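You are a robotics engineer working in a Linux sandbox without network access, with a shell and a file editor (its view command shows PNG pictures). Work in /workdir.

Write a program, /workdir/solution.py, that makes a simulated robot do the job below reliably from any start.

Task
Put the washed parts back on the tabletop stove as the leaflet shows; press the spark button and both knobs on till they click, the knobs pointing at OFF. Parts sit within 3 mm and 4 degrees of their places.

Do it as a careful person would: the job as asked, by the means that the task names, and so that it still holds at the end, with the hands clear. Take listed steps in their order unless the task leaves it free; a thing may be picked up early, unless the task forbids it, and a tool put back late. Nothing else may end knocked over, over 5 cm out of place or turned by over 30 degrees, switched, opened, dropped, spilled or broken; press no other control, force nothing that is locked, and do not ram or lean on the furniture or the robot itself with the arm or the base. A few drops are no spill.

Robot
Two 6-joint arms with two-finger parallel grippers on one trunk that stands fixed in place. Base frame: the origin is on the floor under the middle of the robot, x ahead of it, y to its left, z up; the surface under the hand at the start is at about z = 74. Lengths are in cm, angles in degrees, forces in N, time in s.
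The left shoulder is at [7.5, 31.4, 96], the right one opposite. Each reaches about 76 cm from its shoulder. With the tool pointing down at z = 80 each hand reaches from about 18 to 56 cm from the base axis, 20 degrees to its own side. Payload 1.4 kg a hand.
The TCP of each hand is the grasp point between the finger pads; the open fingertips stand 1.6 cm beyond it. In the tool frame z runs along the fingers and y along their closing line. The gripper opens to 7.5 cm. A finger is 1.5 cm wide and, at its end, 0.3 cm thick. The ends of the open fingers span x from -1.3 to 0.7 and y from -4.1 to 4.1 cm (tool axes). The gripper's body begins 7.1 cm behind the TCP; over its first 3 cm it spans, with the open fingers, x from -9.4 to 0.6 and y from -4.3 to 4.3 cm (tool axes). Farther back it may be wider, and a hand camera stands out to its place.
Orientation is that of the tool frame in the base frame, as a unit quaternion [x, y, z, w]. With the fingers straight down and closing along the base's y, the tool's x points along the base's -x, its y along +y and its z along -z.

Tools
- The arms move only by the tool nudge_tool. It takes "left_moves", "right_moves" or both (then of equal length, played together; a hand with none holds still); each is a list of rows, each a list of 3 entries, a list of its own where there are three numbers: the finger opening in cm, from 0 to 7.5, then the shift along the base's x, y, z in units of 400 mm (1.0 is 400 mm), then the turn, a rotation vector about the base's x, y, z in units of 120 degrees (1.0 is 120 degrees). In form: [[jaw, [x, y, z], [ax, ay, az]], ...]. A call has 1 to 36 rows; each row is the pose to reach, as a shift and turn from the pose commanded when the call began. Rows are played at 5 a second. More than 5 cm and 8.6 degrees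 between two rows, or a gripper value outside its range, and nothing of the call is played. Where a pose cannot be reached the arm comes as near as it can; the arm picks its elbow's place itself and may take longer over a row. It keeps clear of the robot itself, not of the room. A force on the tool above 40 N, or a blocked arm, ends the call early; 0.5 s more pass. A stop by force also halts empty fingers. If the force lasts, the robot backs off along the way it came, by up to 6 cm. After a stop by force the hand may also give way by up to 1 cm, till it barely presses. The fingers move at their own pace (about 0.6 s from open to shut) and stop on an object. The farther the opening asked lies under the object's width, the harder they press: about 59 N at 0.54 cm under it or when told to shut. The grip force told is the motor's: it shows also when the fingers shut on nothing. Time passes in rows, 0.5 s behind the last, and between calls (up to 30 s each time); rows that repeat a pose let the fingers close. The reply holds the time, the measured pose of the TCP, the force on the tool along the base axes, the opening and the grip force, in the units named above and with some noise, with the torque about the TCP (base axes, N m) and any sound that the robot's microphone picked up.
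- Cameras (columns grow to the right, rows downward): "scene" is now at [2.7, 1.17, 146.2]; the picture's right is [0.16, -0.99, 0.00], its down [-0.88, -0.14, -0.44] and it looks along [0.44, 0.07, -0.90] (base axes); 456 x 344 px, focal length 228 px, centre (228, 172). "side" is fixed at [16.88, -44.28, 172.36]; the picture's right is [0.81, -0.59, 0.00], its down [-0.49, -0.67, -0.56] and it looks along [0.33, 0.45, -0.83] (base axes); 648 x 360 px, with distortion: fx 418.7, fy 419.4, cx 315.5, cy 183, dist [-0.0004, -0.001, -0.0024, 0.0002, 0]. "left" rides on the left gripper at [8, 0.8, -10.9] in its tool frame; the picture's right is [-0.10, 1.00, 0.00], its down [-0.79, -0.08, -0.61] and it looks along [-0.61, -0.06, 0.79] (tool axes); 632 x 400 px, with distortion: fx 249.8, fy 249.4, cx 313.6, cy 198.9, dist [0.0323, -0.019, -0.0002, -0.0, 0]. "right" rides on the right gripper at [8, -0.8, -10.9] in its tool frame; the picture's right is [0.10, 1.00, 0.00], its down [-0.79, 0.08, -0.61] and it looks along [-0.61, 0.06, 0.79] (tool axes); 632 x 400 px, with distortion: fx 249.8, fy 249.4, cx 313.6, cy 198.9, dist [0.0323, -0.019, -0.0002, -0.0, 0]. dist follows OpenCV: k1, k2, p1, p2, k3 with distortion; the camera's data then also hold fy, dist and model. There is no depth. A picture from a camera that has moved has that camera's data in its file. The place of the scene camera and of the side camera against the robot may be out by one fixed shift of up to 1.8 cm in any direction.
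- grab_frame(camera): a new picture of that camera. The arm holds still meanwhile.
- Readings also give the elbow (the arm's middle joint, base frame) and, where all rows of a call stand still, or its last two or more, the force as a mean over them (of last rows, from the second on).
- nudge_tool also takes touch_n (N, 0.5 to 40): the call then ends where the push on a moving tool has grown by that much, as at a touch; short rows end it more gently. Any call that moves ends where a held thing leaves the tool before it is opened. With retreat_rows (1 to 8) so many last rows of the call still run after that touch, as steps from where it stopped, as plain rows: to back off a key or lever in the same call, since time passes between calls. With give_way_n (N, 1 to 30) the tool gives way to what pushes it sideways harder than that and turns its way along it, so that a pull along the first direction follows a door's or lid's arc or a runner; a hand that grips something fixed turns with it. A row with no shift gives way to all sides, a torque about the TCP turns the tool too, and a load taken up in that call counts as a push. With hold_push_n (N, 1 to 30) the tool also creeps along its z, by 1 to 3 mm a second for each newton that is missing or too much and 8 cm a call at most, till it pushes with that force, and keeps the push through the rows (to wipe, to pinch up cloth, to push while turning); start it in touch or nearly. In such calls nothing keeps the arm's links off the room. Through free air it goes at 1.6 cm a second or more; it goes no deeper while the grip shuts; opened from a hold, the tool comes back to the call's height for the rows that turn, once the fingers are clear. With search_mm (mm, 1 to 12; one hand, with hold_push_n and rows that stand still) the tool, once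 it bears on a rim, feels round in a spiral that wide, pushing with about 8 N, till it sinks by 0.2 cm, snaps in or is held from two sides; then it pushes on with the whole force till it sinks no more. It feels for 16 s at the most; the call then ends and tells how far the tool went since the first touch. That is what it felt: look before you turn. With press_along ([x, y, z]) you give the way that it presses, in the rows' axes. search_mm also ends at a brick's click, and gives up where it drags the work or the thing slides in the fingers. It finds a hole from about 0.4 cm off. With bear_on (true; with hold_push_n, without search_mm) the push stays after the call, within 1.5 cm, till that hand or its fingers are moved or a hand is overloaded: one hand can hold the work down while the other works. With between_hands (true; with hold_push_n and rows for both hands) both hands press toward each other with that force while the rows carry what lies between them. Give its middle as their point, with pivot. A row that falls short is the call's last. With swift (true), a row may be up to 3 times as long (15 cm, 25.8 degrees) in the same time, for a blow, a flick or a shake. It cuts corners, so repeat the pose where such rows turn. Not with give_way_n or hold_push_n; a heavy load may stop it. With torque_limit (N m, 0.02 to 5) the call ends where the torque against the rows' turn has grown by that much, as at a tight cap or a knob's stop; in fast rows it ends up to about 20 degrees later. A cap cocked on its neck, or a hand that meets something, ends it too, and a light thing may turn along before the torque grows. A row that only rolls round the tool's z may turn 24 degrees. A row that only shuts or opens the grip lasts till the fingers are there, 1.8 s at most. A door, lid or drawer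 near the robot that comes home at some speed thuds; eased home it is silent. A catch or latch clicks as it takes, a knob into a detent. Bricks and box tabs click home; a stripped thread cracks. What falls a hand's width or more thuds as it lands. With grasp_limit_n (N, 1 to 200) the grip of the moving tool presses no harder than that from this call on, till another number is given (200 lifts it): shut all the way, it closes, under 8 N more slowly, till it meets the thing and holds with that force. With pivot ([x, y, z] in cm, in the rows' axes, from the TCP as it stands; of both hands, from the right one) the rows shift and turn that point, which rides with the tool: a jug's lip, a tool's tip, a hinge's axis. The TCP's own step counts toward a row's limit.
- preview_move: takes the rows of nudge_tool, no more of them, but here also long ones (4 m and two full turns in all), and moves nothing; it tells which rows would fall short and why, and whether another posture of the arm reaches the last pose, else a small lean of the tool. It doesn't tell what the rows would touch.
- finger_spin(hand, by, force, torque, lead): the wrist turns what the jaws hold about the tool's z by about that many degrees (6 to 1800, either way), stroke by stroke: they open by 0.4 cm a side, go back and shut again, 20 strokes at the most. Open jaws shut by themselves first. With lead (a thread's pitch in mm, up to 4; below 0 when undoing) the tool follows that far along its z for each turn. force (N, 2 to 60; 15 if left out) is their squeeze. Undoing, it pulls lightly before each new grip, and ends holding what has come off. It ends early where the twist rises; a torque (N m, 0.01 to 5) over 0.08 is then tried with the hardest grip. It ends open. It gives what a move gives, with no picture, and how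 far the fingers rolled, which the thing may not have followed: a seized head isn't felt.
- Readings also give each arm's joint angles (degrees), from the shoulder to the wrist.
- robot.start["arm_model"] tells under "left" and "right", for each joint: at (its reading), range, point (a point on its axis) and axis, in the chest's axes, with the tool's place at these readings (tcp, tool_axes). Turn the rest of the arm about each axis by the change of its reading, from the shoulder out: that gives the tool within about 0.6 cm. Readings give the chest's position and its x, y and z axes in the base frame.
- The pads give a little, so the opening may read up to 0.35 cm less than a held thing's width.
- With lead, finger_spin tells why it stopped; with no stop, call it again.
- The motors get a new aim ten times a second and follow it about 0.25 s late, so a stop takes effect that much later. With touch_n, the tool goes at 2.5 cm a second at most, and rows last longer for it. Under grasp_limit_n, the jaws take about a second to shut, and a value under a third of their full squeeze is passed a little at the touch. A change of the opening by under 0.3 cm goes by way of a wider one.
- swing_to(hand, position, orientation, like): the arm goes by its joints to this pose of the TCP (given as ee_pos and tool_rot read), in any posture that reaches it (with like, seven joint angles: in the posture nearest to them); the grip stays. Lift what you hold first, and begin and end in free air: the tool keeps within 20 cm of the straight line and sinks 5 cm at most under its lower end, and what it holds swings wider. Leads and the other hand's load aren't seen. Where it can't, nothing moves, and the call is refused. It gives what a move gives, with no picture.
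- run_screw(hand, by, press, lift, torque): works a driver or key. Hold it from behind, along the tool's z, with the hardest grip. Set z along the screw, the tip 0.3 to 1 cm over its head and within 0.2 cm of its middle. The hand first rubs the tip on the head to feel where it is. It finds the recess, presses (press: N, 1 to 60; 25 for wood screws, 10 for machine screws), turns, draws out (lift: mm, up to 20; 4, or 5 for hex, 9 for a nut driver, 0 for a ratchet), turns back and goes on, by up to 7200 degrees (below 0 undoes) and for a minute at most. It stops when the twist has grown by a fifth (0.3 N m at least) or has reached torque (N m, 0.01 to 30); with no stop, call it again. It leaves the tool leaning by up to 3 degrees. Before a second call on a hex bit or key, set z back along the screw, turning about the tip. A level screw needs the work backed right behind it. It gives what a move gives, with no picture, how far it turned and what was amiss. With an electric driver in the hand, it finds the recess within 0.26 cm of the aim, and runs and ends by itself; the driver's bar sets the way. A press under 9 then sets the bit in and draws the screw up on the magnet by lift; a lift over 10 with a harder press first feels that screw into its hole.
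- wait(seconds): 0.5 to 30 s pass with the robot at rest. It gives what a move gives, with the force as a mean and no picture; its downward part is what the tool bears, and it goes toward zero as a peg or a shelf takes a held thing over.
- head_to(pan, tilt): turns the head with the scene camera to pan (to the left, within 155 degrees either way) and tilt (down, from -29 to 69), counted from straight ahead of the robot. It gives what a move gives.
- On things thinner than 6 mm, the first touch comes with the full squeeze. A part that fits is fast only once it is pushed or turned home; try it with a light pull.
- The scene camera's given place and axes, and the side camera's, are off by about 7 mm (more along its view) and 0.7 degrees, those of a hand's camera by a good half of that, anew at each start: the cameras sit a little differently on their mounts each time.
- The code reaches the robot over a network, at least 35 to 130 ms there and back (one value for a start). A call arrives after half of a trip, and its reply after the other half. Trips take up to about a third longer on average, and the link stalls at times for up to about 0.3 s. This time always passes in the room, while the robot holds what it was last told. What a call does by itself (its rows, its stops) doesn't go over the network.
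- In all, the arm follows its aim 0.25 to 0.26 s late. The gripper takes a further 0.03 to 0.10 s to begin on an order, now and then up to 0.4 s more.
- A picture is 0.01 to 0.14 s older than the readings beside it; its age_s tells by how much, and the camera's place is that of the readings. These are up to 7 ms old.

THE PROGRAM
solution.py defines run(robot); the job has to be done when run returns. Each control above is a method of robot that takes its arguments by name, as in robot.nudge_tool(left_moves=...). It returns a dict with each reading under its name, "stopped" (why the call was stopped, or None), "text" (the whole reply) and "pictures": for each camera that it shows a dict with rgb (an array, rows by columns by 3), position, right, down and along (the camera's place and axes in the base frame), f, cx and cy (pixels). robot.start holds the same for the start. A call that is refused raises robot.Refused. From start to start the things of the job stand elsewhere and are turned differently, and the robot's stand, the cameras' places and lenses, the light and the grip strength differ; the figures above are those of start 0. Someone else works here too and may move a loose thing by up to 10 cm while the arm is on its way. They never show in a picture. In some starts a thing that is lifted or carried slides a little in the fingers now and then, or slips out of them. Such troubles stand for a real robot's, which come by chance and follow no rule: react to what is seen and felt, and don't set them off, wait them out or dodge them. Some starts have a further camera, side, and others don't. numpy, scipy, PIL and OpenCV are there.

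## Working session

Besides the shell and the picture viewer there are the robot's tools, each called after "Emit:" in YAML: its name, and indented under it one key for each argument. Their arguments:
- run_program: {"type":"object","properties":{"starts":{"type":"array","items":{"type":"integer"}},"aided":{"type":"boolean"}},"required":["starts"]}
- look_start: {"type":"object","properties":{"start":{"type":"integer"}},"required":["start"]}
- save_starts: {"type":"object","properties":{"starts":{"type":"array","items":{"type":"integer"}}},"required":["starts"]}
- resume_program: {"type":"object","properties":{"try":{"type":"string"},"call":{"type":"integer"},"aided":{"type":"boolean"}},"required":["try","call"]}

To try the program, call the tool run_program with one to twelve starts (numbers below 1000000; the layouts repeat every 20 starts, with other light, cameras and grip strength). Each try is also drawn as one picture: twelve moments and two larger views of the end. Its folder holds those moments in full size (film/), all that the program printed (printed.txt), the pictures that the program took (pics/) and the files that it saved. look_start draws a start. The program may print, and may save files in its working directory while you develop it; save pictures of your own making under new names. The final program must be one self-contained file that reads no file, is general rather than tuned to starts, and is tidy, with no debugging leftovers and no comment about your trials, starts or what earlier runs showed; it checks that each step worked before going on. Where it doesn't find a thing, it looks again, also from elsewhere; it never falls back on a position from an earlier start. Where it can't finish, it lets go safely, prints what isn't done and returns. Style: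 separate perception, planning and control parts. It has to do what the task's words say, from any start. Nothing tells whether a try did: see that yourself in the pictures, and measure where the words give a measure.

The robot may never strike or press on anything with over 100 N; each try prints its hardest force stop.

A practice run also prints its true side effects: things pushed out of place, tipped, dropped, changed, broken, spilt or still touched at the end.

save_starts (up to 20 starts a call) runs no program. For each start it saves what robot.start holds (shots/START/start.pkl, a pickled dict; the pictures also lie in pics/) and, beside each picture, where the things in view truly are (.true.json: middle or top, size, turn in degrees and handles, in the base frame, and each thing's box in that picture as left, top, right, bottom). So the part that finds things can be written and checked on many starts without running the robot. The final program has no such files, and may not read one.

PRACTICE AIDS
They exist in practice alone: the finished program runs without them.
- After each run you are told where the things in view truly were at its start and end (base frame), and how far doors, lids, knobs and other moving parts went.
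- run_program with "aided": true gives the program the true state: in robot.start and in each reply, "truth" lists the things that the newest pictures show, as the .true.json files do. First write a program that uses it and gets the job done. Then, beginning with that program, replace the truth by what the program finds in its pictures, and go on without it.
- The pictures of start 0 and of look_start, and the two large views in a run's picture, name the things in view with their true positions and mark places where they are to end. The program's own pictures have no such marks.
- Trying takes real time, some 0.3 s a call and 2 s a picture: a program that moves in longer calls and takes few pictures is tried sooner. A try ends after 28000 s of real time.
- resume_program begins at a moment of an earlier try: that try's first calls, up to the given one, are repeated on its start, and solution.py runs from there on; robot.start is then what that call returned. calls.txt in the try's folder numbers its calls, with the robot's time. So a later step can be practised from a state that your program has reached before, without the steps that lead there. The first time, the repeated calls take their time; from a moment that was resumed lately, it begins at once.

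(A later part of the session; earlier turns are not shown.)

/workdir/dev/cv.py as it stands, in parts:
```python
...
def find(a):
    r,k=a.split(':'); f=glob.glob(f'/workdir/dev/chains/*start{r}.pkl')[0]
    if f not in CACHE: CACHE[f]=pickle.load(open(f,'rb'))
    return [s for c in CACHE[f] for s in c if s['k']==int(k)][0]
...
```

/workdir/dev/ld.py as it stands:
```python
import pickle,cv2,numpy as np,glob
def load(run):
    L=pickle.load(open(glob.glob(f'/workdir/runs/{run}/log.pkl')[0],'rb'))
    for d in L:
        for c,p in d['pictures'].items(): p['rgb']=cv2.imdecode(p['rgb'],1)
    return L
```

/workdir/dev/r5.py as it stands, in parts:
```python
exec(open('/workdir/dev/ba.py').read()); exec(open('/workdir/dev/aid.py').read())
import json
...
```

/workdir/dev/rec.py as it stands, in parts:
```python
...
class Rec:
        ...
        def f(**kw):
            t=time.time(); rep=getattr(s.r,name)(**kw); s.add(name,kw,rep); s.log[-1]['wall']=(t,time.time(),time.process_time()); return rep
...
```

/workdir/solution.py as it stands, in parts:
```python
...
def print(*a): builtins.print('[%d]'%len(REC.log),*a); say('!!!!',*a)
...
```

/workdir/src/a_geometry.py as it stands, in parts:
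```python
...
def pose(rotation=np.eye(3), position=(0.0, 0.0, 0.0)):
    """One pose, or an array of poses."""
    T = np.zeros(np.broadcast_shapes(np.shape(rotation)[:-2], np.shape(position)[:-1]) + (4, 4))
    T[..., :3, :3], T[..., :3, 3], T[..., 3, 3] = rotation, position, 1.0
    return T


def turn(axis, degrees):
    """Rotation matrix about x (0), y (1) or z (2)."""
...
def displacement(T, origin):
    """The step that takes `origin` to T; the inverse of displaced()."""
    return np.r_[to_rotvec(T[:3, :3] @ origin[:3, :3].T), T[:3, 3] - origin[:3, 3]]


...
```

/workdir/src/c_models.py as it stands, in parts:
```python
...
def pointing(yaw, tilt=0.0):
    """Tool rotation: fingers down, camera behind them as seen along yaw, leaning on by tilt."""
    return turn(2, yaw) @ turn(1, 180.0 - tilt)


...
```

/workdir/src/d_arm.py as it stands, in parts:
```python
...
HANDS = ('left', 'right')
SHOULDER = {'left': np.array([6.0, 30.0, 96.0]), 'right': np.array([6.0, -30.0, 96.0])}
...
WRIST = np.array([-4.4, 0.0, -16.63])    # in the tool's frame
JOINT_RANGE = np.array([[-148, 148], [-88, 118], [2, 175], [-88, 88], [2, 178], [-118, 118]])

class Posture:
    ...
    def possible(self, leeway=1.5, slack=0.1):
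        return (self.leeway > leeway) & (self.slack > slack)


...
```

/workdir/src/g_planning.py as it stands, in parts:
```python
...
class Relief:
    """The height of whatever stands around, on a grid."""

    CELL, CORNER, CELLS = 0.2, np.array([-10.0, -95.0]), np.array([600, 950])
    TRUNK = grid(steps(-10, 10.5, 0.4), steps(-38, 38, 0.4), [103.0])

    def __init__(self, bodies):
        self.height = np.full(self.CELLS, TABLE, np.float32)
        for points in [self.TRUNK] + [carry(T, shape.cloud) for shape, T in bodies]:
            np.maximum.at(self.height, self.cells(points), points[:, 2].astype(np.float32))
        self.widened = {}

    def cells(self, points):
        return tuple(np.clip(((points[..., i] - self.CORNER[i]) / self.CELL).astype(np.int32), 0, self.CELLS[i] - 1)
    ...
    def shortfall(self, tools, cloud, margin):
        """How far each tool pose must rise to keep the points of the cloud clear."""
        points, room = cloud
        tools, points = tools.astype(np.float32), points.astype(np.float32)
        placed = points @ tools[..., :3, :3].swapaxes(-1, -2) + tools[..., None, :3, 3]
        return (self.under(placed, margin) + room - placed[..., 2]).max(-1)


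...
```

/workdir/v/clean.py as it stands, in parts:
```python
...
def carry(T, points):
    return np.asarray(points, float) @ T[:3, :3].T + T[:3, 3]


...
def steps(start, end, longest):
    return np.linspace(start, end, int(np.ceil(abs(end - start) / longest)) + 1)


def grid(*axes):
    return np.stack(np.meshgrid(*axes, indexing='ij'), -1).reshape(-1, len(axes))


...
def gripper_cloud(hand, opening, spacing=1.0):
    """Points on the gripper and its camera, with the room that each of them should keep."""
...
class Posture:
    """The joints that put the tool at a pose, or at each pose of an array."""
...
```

```bash
cd /workdir && cat src/a_geometry.py src/b_shapes.py src/c_models.py src/d_arm.py > solution.py && cat >> solution.py <<'EOF'

import pickle
def run(robot):
    s=robot.start; out=[]
    for hand in HANDS:
        T0=pose(Rotation.from_quat(s[hand+'_tool_rot']).as_matrix(),s[hand+'_ee_pos']); side=1 if hand=='left' else -1
        for z in (76,84) if hand=='left' else (76,):
          for bearing in (-70,-35,0,35):
            for yaw in range(-90,91,45):
                for tilt in (-10,0,15,30):
                    b=bearing*side; rs=np.r_[36,np.arange(34,8,-1.0)]
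                    tools=pose(pointing(b+yaw,tilt),SHOULDER[hand]*[1,1,0]+np.outer(rs,turn(2,b)[:,0])+[0,0,z])
                    way=[pose(pointing(b+yaw/2,0),tools[0][:3,3]+[0,0,10])]+list(tools)
                    rows=[[7.5,(displacement(T,T0)[3:]/40).tolist(),(np.degrees(displacement(T,T0)[:3])/120).tolist()] for T in way]
                    try: r=robot.preview_move(**{hand+'_moves':rows}); txt=r['text']
                    except robot.Refused as e: txt='REFUSED '+str(e); r={}
                    out.append((hand,z,b,yaw,tilt,np.array(way),txt))
                    if len(out)<3: print(txt,{k:v for k,v in r.items() if k!='text'})
    pickle.dump(out,open('probe.pkl','wb'))
EOF
```

```text
(no output)
```

Emit:
run_program:
  starts: [0]
  aided: true

```text
start 0: the program ran to its end; ended at 24 s after 240 calls; force stops 0; side effects: none; picture: runs/014_start0/film.png
truly, at the start (base frame, cm): tabletop stove middle [43.8, 12.5, 78.3], turned -90.0 degrees; drip pan middle [55.5, 53.6, 75.3], turned -92.0 degrees; pan support middle [36.2, 54.3, 77.3], turned -92.0 degrees; large burner head middle [59.0, 38.8, 75.7], turned -92.0 degrees; large flame ring middle [51.5, -36.5, 75.1], turned 146.0 degrees; large burner cap middle [41.0, 39.4, 75.3], turned -92.0 degrees; drip pan middle [65.3, -30.0, 75.2], turned -91.0 degrees; pan support middle [34.8, -32.9, 77.3], turned 81.0 degrees; small burner head middle [64.4, -13.6, 75.5], turned 126.0 degrees; small flame ring middle [50.0, 39.1, 75.2], turned -92.0 degrees; small burner cap middle [49.8, -26.1, 75.3], turned -145.0 degrees; stove knob middle [33.4, 36.7, 76.0], turned 76.0 degrees; stove knob middle [29.1, -17.6, 76.0], turned -71.0 degrees; spark button middle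 [49.2, -19.7, 75.6], turned -35.0 degrees; teal draining board middle [45.8, 48.2, 74.3], turned -92.0 degrees; green draining board middle [46.1, -22.2, 74.3], turned -90.0 degrees
truly, at the end (base frame, cm): tabletop stove middle [43.8, 12.5, 78.3], turned -90.0 degrees; drip pan middle [55.5, 53.6, 75.3], turned -92.0 degrees; pan support middle [36.2, 54.3, 77.3], turned -92.0 degrees; large burner head middle [59.0, 38.8, 75.7], turned -92.0 degrees; large flame ring middle [51.5, -36.5, 75.1], turned 146.0 degrees; large burner cap middle [41.0, 39.4, 75.3], turned -92.0 degrees; drip pan middle [65.3, -30.0, 75.2], turned -91.0 degrees; pan support middle [34.8, -32.9, 77.3], turned 81.0 degrees; small burner head middle [64.4, -13.6, 75.5], turned 126.0 degrees; small flame ring middle [50.0, 39.1, 75.2], turned -92.0 degrees; small burner cap middle [49.8, -26.1, 75.3], turned -145.0 degrees; stove knob middle [33.4, 36.7, 76.0], turned 76.0 degrees; stove knob middle [29.1, -17.6, 76.0], turned -71.0 degrees; spark button middle [49.2, -19.7, 75.6], turned -35.0 degrees; teal draining board middle [45.8, 48.2, 74.3], turned -92.0 degrees; green draining board middle [46.1, -22.2, 74.3], turned -90.0 degrees
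': None, 'left hand would fall short': "row 1, 2, 3, 4, 5, 6, 7, 8, 9, 10, 11, 12, 13, 14, 15, 16, 17, 18, 19, 20, 21, 22, 23, 24, 25, 26, 27, 28 (row 1: the arm would meet the robot's body; short by 6.9 cm and 14.0 degrees; no clear posture reaches the last pose from here)", 'truth': [{'name': 'tabletop stove', 'centre': [43.8, 12.5, 78.3], 'size': [38.0, 27.3, 8.7], 'yaw': -90.0, 'tilt': 0, 'foot_top_z': [74.0, 82.7]}, {'name': 'drip pan', 'centre': [55.5, 53.6, 75.3], 'size': [14.6, 14.6, 1.4], 'yaw': -92.0, 'tilt': 0, 'foot_top_z': [74.6, 76.0]}, {'name': 'pan support', 'centre': [36.2, 54.3, 77.3], 'size': [13.5, 13.5, 5.4], 'yaw': -92.0, 'tilt': 0, 'foot_top_z': [74.6, 80.0]}, {'name': 'large burner head', 'centre': [59.0, 38.8, 75.7], 'size': [5.6, 5.6, 2.2], 'yaw': -92.0, 'tilt': 0, 'foot_top_z': [74.6, 76.8]}, {'name': 'large flame ring', 'centre': [51.5, -36.5, 75.1], 'size': [5.8, 5.8, 1.3], 'yaw': 146.0, 'tilt': 10, 'foot_top_z': [73.8, 76.4]}, {'name': 'large burner cap', 'centre': [41.0, 39.4, 75.3], 'size': [5.8, 5.8, 1.4], 'yaw': -92.0, 'tilt': 0, 'foot_top_z': [74.6, 76.0]}, {'name': 'drip pan', 'centre': [65.3, -30.0, 75.2], 'size': [14.6, 14.6, 1.4], 'yaw': -91.0, 'tilt': 4, 'foot_top_z': [74.0, 76.4]}, {'name': 'pan support', 'centre': [34.8, -32.9, 77.3], 'size': [13.5, 13.5, 5.4], 'yaw': 81.0, 'tilt': 0, 'foot_top_z': [74.6, 80.0]}, {'name': 'small burner head', 'centre': [64.4, -13.6, 75.5], 'size': [4.3, 4.3, 2.2], 'yaw': 126.0, 'tilt': 13, 'foot_top_z': [73.8, 77.3]}, {'name': 'small flame ring', 'centre': [50.0, 39.1, 75.2], 'size': [4.5, 4.5, 1.3], 'yaw': -92.0, 'tilt': 0, 'foot_top_z': [74.6, 75.9]}, {'name': 'small burner cap', 'centre': [49.8, -26.1, 75.3], 'size': [4.5, 4.5, 1.4], 'yaw': -145.0, 'tilt': 0, 'foot_top_z': [74.6, 76.0]}, {'name':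 'stove knob', 'centre': [33.4, 36.7, 76.0], 'size': [3.8, 3.8, 2.8], 'yaw': 76.0, 'tilt': 0, 'foot_top_z': [74.6, 77.4]}, {'name': 'stove knob', 'centre': [29.1, -17.6, 76.0], 'size': [3.8, 3.8, 2.8], 'yaw': -71.0, 'tilt': 0, 'foot_top_z': [74.6, 77.4]}, {'name': 'spark button', 'centre': [49.2, -19.7, 75.6], 'size': [2.2, 2.2, 2.0], 'yaw': -35.0, 'tilt': 0, 'foot_top_z': [74.6, 76.6]}, {'name': 'teal draining board', 'centre': [45.8, 48.2, 74.3], 'size': [27.0, 35.0, 0.6], 'yaw': -92.0, 'tilt': 0, 'foot_top_z': [74.0, 74.6]}, {'name': 'green draining board', 'centre': [46.1, -22.2, 74.3], 'size': [27.0, 35.0, 0.6], 'yaw': -90.0, 'tilt': 0, 'foot_top_z': [74.0, 74.6]}], 'pictures': {}}
```

```bash
cd /workdir && cat > dev/pr1.py <<'EOF'
exec(open('/workdir/dev/ba.py').read())
import re
out=pickle.load(open('runs/014_start0/probe.pkl','rb'))
tab={}
for hand,z,b,yaw,tilt,way,txt in out:
    m=re.search(r'fall short: row ([0-9, ]+) \((.*)',txt)
    if not m: tab.setdefault((hand,z,b,tilt),[]).append('   ok      '); continue
    rows=[int(x) for x in m.group(1).split(',')]; first=rows[0]; why=m.group(2)
    T=way[first-1]; P=Posture(hand,T); r=np.hypot(*(T[:2,3]-SHOULDER[hand][:2]))
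    tab.setdefault((hand,z,b,tilt),[]).append('%s r%2.0f e%3.0f%s'%('B' if 'body' in why else 'o',r,P.joints[2],'*' if P.leeway<0 else ' ')+' ')
for k,v in tab.items(): print('%s z%d b%4d t%3d '%(k[0][0],*k[1:]),'|'.join(v))
print(set(re.sub(r'[0-9.]+','#',t[t.find('(row'):])[:70] for *_,t in out))
EOF
python dev/pr1.py
```

```text
l z76 b -70 t-10  B r36 e 93  |B r36 e 90  |B r36 e 89  |B r36 e 90  |B r36 e 93  
l z76 b -70 t  0  B r36 e 93  |B r36 e 90  |B r36 e 89  |B r36 e 90  |B r36 e 93  
l z76 b -70 t 15  B r36 e 93  |B r36 e 90  |B r36 e 89  |B r36 e 90  |B r36 e 93  
l z76 b -70 t 30  B r36 e 93  |B r36 e 90  |B r36 e 89  |B r36 e 90  |B r36 e 93  
l z76 b -35 t-10  B r25 e137  |B r19 e139  |B r16 e142  |B r13 e153  |B r18 e153  
l z76 b -35 t  0  B r25 e139  |B r20 e144  |B r17 e149  |B r15 e156  |B r19 e153  
l z76 b -35 t 15  B r23 e145  |B r20 e155  |B r25 e145  |B r28 e136  |B r23 e145  
l z76 b -35 t 30  B r22 e144  |B r20 e164  |B r27 e155  |B r30 e141  |B r24 e140  
l z76 b   0 t-10  B r16 e157  |B r14 e150  |B r11 e154  |B r14 e150  |B r16 e157  
l z76 b   0 t  0  B r16 e160  |B r15 e156  |B r14 e156  |B r14 e158  |B r16 e160  
l z76 b   0 t 15  B r16 e161  |B r19 e157  |B r23 e149  |B r20 e155  |B r16 e161  
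l z76 b   0 t 30  B r16 e157  |B r20 e164  |B r25 e160  |B r22 e160  |B r16 e157  
l z76 b  35 t-10  B r18 e153  |B r13 e153  |B r15 e144  |B r19 e139  |B r22 e144  
l z76 b  35 t  0  B r19 e153  |B r14 e158  |B r16 e151  |B r20 e144  |B r22 e146  
l z76 b  35 t 15  B r20 e152  |B r20 e155  |B r26 e142  |B r20 e155  |B r22 e147  
l z76 b  35 t 30  B r21 e146  |B r20 e164  |B r28 e153  |B r20 e164  |B r22 e144  
l z84 b -70 t-10  B r36 e103  |B r36 e 85  |B r36 e 77  |B r36 e 85  |B r36 e103  
l z84 b -70 t  0  B r36 e104  |B r36 e 95  |B r36 e 91  |B r36 e 95  |B r36 e104  
l z84 b -70 t 15  B r36 e105  |B r36 e109  |B r36 e110  |B r36 e109  |B r36 e105  
l z84 b -70 t 30  B r36 e103  |B r36 e121  |B r36 e128  |B r36 e121  |B r36 e103  
l z84 b -35 t-10  B r20 e142  |B r18 e135  |B r16 e136  |B r14 e144  |B r17 e148  
l z84 b -35 t  0  B r19 e145  |B r18 e141  |B r16 e143  |B r14 e149  |B r17 e149  
l z84 b -35 t 15  B r18 e147  |B r18 e150  |B r19 e150  |B r14 e157  |B r18 e147  
l z84 b -35 t 30  B r18 e145  |B r18 e158  |B r19 e162  |B r16 e161  |B r18 e145  
l z84 b   0 t-10  B r15 e151  |B r13 e146  |B r14 e140  |B r13 e146  |B r15 e151  
l z84 b   0 t  0  B r14 e154  |B r13 e151  |B r16 e143  |B r13 e151  |B r14 e154  
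l z84 b   0 t 15  B r15 e153  |B r14 e157  |B r19 e150  |B r14 e157  |B r15 e153  
l z84 b   0 t 30  B r15 e151  |B r14 e163  |B r18 e164  |B r14 e163  |B r15 e151  
l z84 b  35 t-10  B r17 e148  |B r14 e144  |B r16 e136  |B r18 e135  |B r20 e142  
l z84 b  35 t  0  B r17 e149  |B r14 e149  |B r16 e143  |B r18 e141  |B r19 e145  
l z84 b  35 t 15  B r17 e149  |B r14 e157  |B r19 e150  |B r18 e150  |B r18 e147  
l z84 b  35 t 30  B r18 e145  |B r15 e162  |B r19 e162  |B r18 e158  |B r18 e145  
r z76 b  70 t-10  B r36 e 93  |B r36 e 90  |B r36 e 89  |B r36 e 90  |B r36 e 93  
r z76 b  70 t  0  B r36 e 93  |B r36 e 90  |B r36 e 89  |B r36 e 90  |B r36 e 93  
r z76 b  70 t 15  B r36 e 93  |B r36 e 90  |B r36 e 89  |B r36 e 90  |B r36 e 93  
r z76 b  70 t 30  B r36 e 93  |B r36 e 90  |B r36 e 89  |B r36 e 90  |B r36 e 93  
r z76 b  35 t-10  B r18 e153  |B r13 e153  |B r16 e142  |B r19 e139  |B r25 e137  
r z76 b  35 t  0  B r19 e153  |B r15 e156  |B r17 e149  |B r20 e144  |B r25 e139  
r z76 b  35 t 15  B r23 e145  |B r28 e136  |B r25 e145  |B r20 e155  |B r23 e145  
r z76 b  35 t 30  B r24 e140  |B r30 e141  |B r27 e155  |B r20 e164  |B r22 e144  
r z76 b   0 t-10  B r16 e157  |B r14 e150  |B r11 e154  |B r14 e150  |B r16 e157  
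r z76 b   0 t  0  B r16 e160  |B r14 e158  |B r14 e156  |B r15 e156  |B r16 e160  
r z76 b   0 t 15  B r16 e161  |B r20 e155  |B r23 e149  |B r19 e157  |B r16 e161  
r z76 b   0 t 30  B r16 e157  |B r22 e160  |B r25 e160  |B r20 e164  |B r16 e157  
r z76 b -35 t-10  B r22 e144  |B r19 e139  |B r15 e144  |B r13 e153  |B r18 e153  
r z76 b -35 t  0  B r22 e146  |B r20 e144  |B r16 e151  |B r14 e158  |B r19 e153  
r z76 b -35 t 15  B r22 e147  |B r20 e155  |B r26 e142  |B r20 e155  |B r20 e152  
r z76 b -35 t 30  B r22 e144  |B r20 e164  |B r28 e153  |B r20 e164  |B r21 e146  
{"(row #: the arm would meet the robot's body; short by # cm and # degre"}
```

```bash
cd /workdir && cat > dev/pr2.py <<'EOF'
exec(open('/workdir/dev/ba.py').read())
import re
out=pickle.load(open('runs/014_start0/probe.pkl','rb'))
print(out[0][-1][-200:]); 
for hand,z,b,yaw,tilt,way,txt in out:
    if hand!='left' or b==-70 or tilt==-10: continue
    m=re.search(r'fall short: row ([0-9, ]+) \((.*)',txt); first=int(m.group(1).split(',')[0]); T=way[first-1]; P=Posture(hand,T)
    S=SHOULDER[hand]; f=lambda p:'(%2.0f %3.0f %3.0f r%4.1f)'%(*p,np.hypot(*(p-S)[:2]))
    if z==76 or b==0: print(z,'b%3d y%3d t%2d e%3.0f'%(b,yaw,tilt,P.joints[2]),'cam',f(carry(T,(9,0.8,-12))),'back',f(carry(T,(-9,0,-8))),'wr',f(P.hinges[4][0]),'kn',f(P.hinges[3][0]))
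EOF
python dev/pr2.py
```

```text
 11, 12, 13, 14, 15, 16, 17, 18, 19, 20, 21, 22, 23, 24, 25, 26, 27, 28 (row 1: the arm would meet the robot's body; short by 6.9 cm and 14.0 degrees; no clear posture reaches the last pose from here)
76 b-35 y-90 t 0 e139 cam (32  23  88 r27.3) back (21   8  84 r26.6) wr (24  12  93 r25.4) kn (24  12 100 r25.4)
76 b-35 y-90 t15 e145 cam (32  26  85 r26.6) back (21  11  86 r23.9) wr (25  17  93 r23.0) kn (25  17 101 r23.0)
76 b-35 y-90 t30 e144 cam (33  28  82 r26.6) back (22  14  87 r22.3) wr (27  21  93 r22.5) kn (27  21 100 r23.3)
76 b-35 y-45 t 0 e144 cam (22  28  88 r15.8) back (24  10  84 r27.1) wr (23  14  93 r23.3) kn (23  14 100 r23.3)
76 b-35 y-45 t15 e155 cam (21  30  85 r15.1) back (24  12  86 r25.1) wr (22  19  93 r20.0) kn (21  19 100 r18.6)
76 b-35 y-45 t30 e164 cam (21  32  82 r14.9) back (23  15  87 r22.8) wr (22  23  93 r17.1) kn (20  24 100 r14.8)
76 b-35 y  0 t 0 e149 cam (13  26  88 r 8.0) back (27  15  84 r26.0) wr (24  18  93 r21.4) kn (24  18 100 r21.4)
76 b-35 y  0 t15 e145 cam (17  23  85 r13.2) back (32  12  86 r31.6) wr (26  16  93 r24.9) kn (25  17 100 r23.0)
76 b-35 y  0 t30 e155 cam (17  23  82 r13.2) back (31  12  87 r30.8) wr (24  17  93 r22.5) kn (21  19  99 r18.8)
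76 b-35 y 45 t 0 e156 cam ( 9  21  88 r 9.9) back (27  23  84 r22.3) wr (23  22  93 r18.4) kn (23  22 100 r18.4)
76 b-35 y 45 t15 e136 cam (17  13  85 r20.6) back (35  15  86 r33.0) wr (29  14  93 r28.0) kn (28  15 100 r26.6)
76 b-35 y 45 t30 e141 cam (17  11  82 r21.7) back (34  13  87 r32.8) wr (26  12  93 r27.0) kn (24  14 100 r24.5)
76 b-35 y 90 t 0 e153 cam (16  12  88 r20.3) back (27  26  84 r21.0) wr (24  23  93 r19.5) kn (24  23 100 r19.5)
76 b-35 y 90 t15 e145 cam (17   8  85 r25.1) back (29  22  86 r23.9) wr (25  17  93 r23.0) kn (25  17 101 r23.0)
76 b-35 y 90 t30 e140 cam (17   5  82 r27.0) back (28  19  87 r24.3) wr (23  13  93 r24.4) kn (24  12 100 r25.2)
76 b  0 y-90 t 0 e160 cam (23  39  88 r19.1) back (22  21  84 r18.4) wr (22  26  93 r16.6) kn (22  26 100 r16.6)
76 b  0 y-90 t15 e161 cam (23  42  85 r20.5) back (22  23  86 r17.3) wr (22  30  93 r16.0) kn (22  30 101 r16.0)
76 b  0 y-90 t30 e157 cam (23  44  82 r21.7) back (22  26  87 r16.4) wr (22  35  93 r16.6) kn (23  35 100 r17.8)
76 b  0 y-45 t 0 e156 cam (15  37  88 r11.5) back (27  24  84 r22.3) wr (24  27  93 r18.4) kn (24  27 100 r18.4)
76 b  0 y-45 t15 e157 cam (17  39  85 r14.3) back (30  25  86 r24.1) wr (25  30  93 r19.0) kn (24  30 100 r17.6)
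76 b  0 y-45 t30 e164 cam (17  40  82 r14.9) back (29  27  87 r22.8) wr (23  33  93 r17.1) kn (21  33 100 r14.8)
76 b  0 y  0 t 0 e156 cam (11  31  88 r 5.1) back (29  30  84 r23.0) wr (24  30  93 r18.4) kn (24  30 100 r18.4)
76 b  0 y  0 t15 e149 cam (17  31  85 r11.2) back (36  30  86 r29.6) wr (29  30  93 r22.9) kn (27  30 100 r21.0)
76 b  0 y  0 t30 e160 cam (17  31  82 r11.2) back (35  30  87 r28.8) wr (26  30  93 r20.5) kn (23  30  99 r16.8)
76 b  0 y 45 t 0 e158 cam (13  24  88 r 9.1) back (26  36  84 r21.3) wr (23  33  93 r17.4) kn (23  33 100 r17.4)
76 b  0 y 45 t15 e155 cam (17  22  85 r13.5) back (31  35  86 r25.1) wr (26  30  93 r20.0) kn (25  30 100 r18.6)
76 b  0 y 45 t30 e160 cam (18  21  82 r14.9) back (31  33  87 r24.8) wr (25  27  93 r19.1) kn (23  27 100 r16.7)
76 b  0 y 90 t 0 e160 cam (21  21  88 r17.7) back (22  39  84 r18.4) wr (22  34  93 r16.6) kn (22  34 100 r16.6)
76 b  0 y 90 t15 e161 cam (21  18  85 r19.2) back (22  37  86 r17.3) wr (22  30  93 r16.0) kn (22  30 101 r16.0)
76 b  0 y 90 t30 e157 cam (21  16  82 r20.5) back (22  34  87 r16.4) wr (22  25  93 r16.6) kn (23  25 100 r17.8)
76 b 35 y-90 t 0 e153 cam (17  49  88 r21.7) back (27  34  84 r21.0) wr (24  37  93 r19.5) kn (24  37 100 r19.5)
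76 b 35 y-90 t15 e152 cam (16  52  85 r23.9) back (26  36  86 r21.1) wr (22  42  93 r20.0) kn (22  42 101 r20.0)
76 b 35 y-90 t30 e146 cam (16  54  82 r25.8) back (25  39  87 r21.3) wr (21  46  93 r21.5) kn (21  46 100 r22.4)
76 b 35 y-45 t 0 e158 cam ( 9  40  88 r10.7) back (26  36  84 r21.3) wr (22  37  93 r17.4) kn (22  37 100 r17.4)
76 b 35 y-45 t15 e155 cam (11  44  85 r15.1) back (29  40  86 r25.1) wr (22  41  93 r20.0) kn (21  41 100 r18.6)
76 b 35 y-45 t30 e164 cam ( 9  45  82 r14.9) back (26  41  87 r22.8) wr (18  42  93 r17.1) kn (16  41 100 r14.8)
76 b 35 y  0 t 0 e151 cam (11  35  88 r 7.0) back (26  44  84 r25.0) wr (23  42  93 r20.4) kn (23  42 100 r20.4)
76 b 35 y  0 t15 e142 cam (17  39  85 r14.2) back (33  49  86 r32.6) wr (27  45  93 r25.9) kn (26  44 100 r24.0)
76 b 35 y  0 t30 e153 cam (17  39  82 r14.2) back (32  48  87 r31.8) wr (25  43  93 r23.5) kn (22  41  99 r19.8)
76 b 35 y 45 t 0 e144 cam (20  33  88 r14.3) back (24  50  84 r27.1) wr (23  46  93 r23.3) kn (23  46 100 r23.3)
76 b 35 y 45 t15 e155 cam (20  30  85 r13.5) back (24  48  86 r25.1) wr (22  41  93 r20.0) kn (21  41 100 r18.6)
76 b 35 y 45 t30 e164 cam (19  28  82 r13.3) back (23  45  87 r22.8) wr (22  37  93 r17.1) kn (20  36 100 r14.8)
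76 b 35 y 90 t 0 e146 cam (29  35  88 r23.0) back (19  50  84 r23.8) wr (21  46  93 r22.4) kn (21  46 100 r22.4)
76 b 35 y 90 t15 e147 cam (30  32  85 r24.3) back (20  48  86 r23.0) wr (24  43  93 r22.0) kn (24  43 101 r22.0)
76 b 35 y 90 t30 e144 cam (31  31  82 r25.3) back (22  46  87 r22.3) wr (27  39  93 r22.5) kn (27  39 100 r23.3)
84 b  0 y-90 t 0 e154 cam (21  39  96 r17.3) back (20  21  92 r16.6) wr (20  26 101 r14.7) kn (20  26 108 r14.7)
84 b  0 y-90 t15 e153 cam (22  42  93 r19.7) back (21  23  94 r16.4) wr (21  30 101 r15.0) kn (21  30 109 r15.0)
84 b  0 y-90 t30 e151 cam (22  44  90 r21.0) back (21  26  95 r15.5) wr (21  35 101 r15.7) kn (22  35 108 r16.9)
84 b  0 y-45 t 0 e151 cam (13  37  96 r10.0) back (25  24  92 r20.4) wr (22  27 101 r16.4) kn (22  27 108 r16.4)
84 b  0 y-45 t15 e157 cam (12  39  93 r10.9) back (25  25  94 r19.3) wr (20  30 101 r14.0) kn (19  30 108 r12.6)
84 b  0 y-45 t30 e163 cam (11  40  90 r11.4) back (23  27  95 r16.9) wr (17  33 101 r11.3) kn (15  33 108 r 9.3)
84 b  0 y  0 t 0 e143 cam (13  31  96 r 7.0) back (31  30  92 r25.0) wr (26  30 101 r20.4) kn (26  30 108 r20.4)
84 b  0 y  0 t15 e150 cam (13  31  93 r 7.2) back (32  30  94 r25.6) wr (25  30 101 r18.9) kn (23  30 108 r17.0)
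84 b  0 y  0 t30 e164 cam (10  31  90 r 4.3) back (28  30  95 r21.8) wr (19  30 101 r13.5) kn (16  30 107 r 9.8)
84 b  0 y 45 t 0 e151 cam (12  24  96 r 8.4) back (25  36  92 r20.4) wr (22  33 101 r16.4) kn (22  33 108 r16.4)
84 b  0 y 45 t15 e157 cam (11  22  93 r 9.3) back (25  35  94 r19.3) wr (20  30 101 r14.0) kn (19  30 108 r12.6)
84 b  0 y 45 t30 e163 cam (10  21  90 r 9.9) back (23  33  95 r16.9) wr (17  27 101 r11.3) kn (15  27 108 r 9.3)
84 b  0 y 90 t 0 e154 cam (19  21  96 r16.0) back (20  39  92 r16.6) wr (20  34 101 r14.7) kn (20  34 108 r14.7)
84 b  0 y 90 t15 e153 cam (20  18  93 r18.5) back (21  37  94 r16.4) wr (21  30 101 r15.0) kn (21  30 109 r15.0)
84 b  0 y 90 t30 e151 cam (20  16  90 r19.8) back (21  34  95 r15.5) wr (21  25 101 r15.7) kn (22  25 108 r16.9)
```

```bash
cd /workdir && python - <<'EOF'
def sub(fn,a,b,n=1):
    s=open(fn).read(); assert s.count(a)>=1,(fn,a); assert n==0 or s.count(a)==n,(fn,a,s.count(a)); open(fn,'w').write(s.replace(a,b))
sub('src/d_arm.py',"[2, 175], [-88, 88], [2, 178], [-118, 118]])","[2, 154], [-88, 88], [2, 178], [-118, 118]])")
sub('src/g_planning.py',"    TRUNK = grid(steps(-10, 10.5, 0.4), steps(-38, 38, 0.4), [103.0])\n","    ROBOT = [grid(steps(-10, front, 0.4), steps(-side, side, 0.4), [top])\n             for front, side, top in ((13.0, 38, 103.0), (17.2, 56, 86.0))]\n")
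sub('src/g_planning.py',"[self.TRUNK] + [carry","self.ROBOT + [carry")
EOF
cat > dev/pr3.py <<'EOF'
exec(open('/workdir/dev/ba.py').read())
import re
out=pickle.load(open('runs/014_start0/probe.pkl','rb')); relief=Relief([]); tab={}
for hand,z,b,yaw,tilt,way,txt in out:
    if abs(b)==70 or hand=='right': continue
    m=re.search(r'fall short: row ([0-9, ]+) \((.*)',txt); first=int(m.group(1).split(',')[0])
    ok=Posture(hand,way).possible(2.5,-9)&(relief.shortfall(way,gripper_cloud(hand,7.5),0.4)<=0)
    mine=np.flatnonzero(~ok[1:])[0]+2
    tab.setdefault((z,b,tilt),[]).append(first-mine)
for k,v in tab.items(): print(k,np.array(v))
EOF
python dev/pr3.py
```

```text
(76, -35, -10) [2 2 2 6 2]
(76, -35, 0) [ 1  2  6 10  4]
(76, -35, 15) [2 2 2 2 2]
(76, -35, 30) [1 5 2 2 2]
(76, 0, -10) [2 2 4 2 2]
(76, 0, 0) [3 3 6 5 3]
(76, 0, 15) [4 2 1 2 4]
(76, 0, 30) [2 5 3 3 2]
(76, 35, -10) [2 3 3 3 6]
(76, 35, 0) [ 2 11  8  2  5]
(76, 35, 15) [4 9 3 2 3]
(76, 35, 30) [ 4 12  2  5  2]
(84, -35, -10) [2 2 2 5 2]
(84, -35, 0) [2 2 3 7 2]
(84, -35, 15) [ 2  2  3 11  2]
(84, -35, 30) [ 1  3  6 11  3]
(84, 0, -10) [1 2 1 2 1]
(84, 0, 0) [2 2 1 3 2]
(84, 0, 15) [1 3 1 4 1]
(84, 0, 30) [1 7 7 7 1]
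(84, 35, -10) [2 2 2 2 2]
(84, 35, 0) [2 2 5 2 2]
(84, 35, 15) [3 3 4 2 2]
(84, 35, 30) [2 6 6 3 1]
```

```bash
cd /workdir && wc -l src/*.py && ls dev runs | head -150
```

```text
   116 src/a_geometry.py
   181 src/b_shapes.py
   265 src/c_models.py
   117 src/d_arm.py
   269 src/e_vision.py
   218 src/f1_scene.py
   156 src/f2_search.py
   324 src/g_planning.py
   106 src/h_control.py
   390 src/i_job.py
  2142 total
dev:
FP.pkl
FP2.pkl
aid.py
ba.py
ba0.py
base.py
bb.py
c1.py
c2.py
c3.py
calls.py
chains
crop.py
cv.py
d1.py
d2.py
d3.py
d4.py
d5.py
d6.py
d7.py
e1.py
e2.py
e3.py
f0.py
f1.py
g1.py
g2.py
h1.py
k1.py
k2.py
kobs.pkl
ld.py
lint.py
m1.py
mk.sh
mkchains.py
mont.py
o1.pkl
o2.pkl
o3.pkl
old
p1.py
p2.py
p3.py
plan0.py
pm.py
pm_10.pkl
pr1.py
pr2.py
pr3.py
pviews.pkl
r1.py
r2.py
r3.py
r4.py
r5.py
r6.py
rec.py
rp.out
rp.py
s1.py
s2.py
s3.py
s4.py
s5.py
s6.py
s7.py
seg.sh
sf.py
t1.py
t2.py
t3.py
t4.py
var
x1.py
x2.py

runs:
002_start0
003_start2
003_start7
004_start14
005_start14
006_start14
007_start14
008_start1
008_start10
008_start13
008_start16
008_start6
008_start9
010_start21
010_start34
011_start22
011_start23
011_start24
011_start25
011_start26
011_start27
011_start36
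011_start41
013_start27
013_start28
013_start29
013_start30
013_start31
013_start32
013_start33
013_start35
013_start36
013_start37
013_start38
013_start39
014_start0
```

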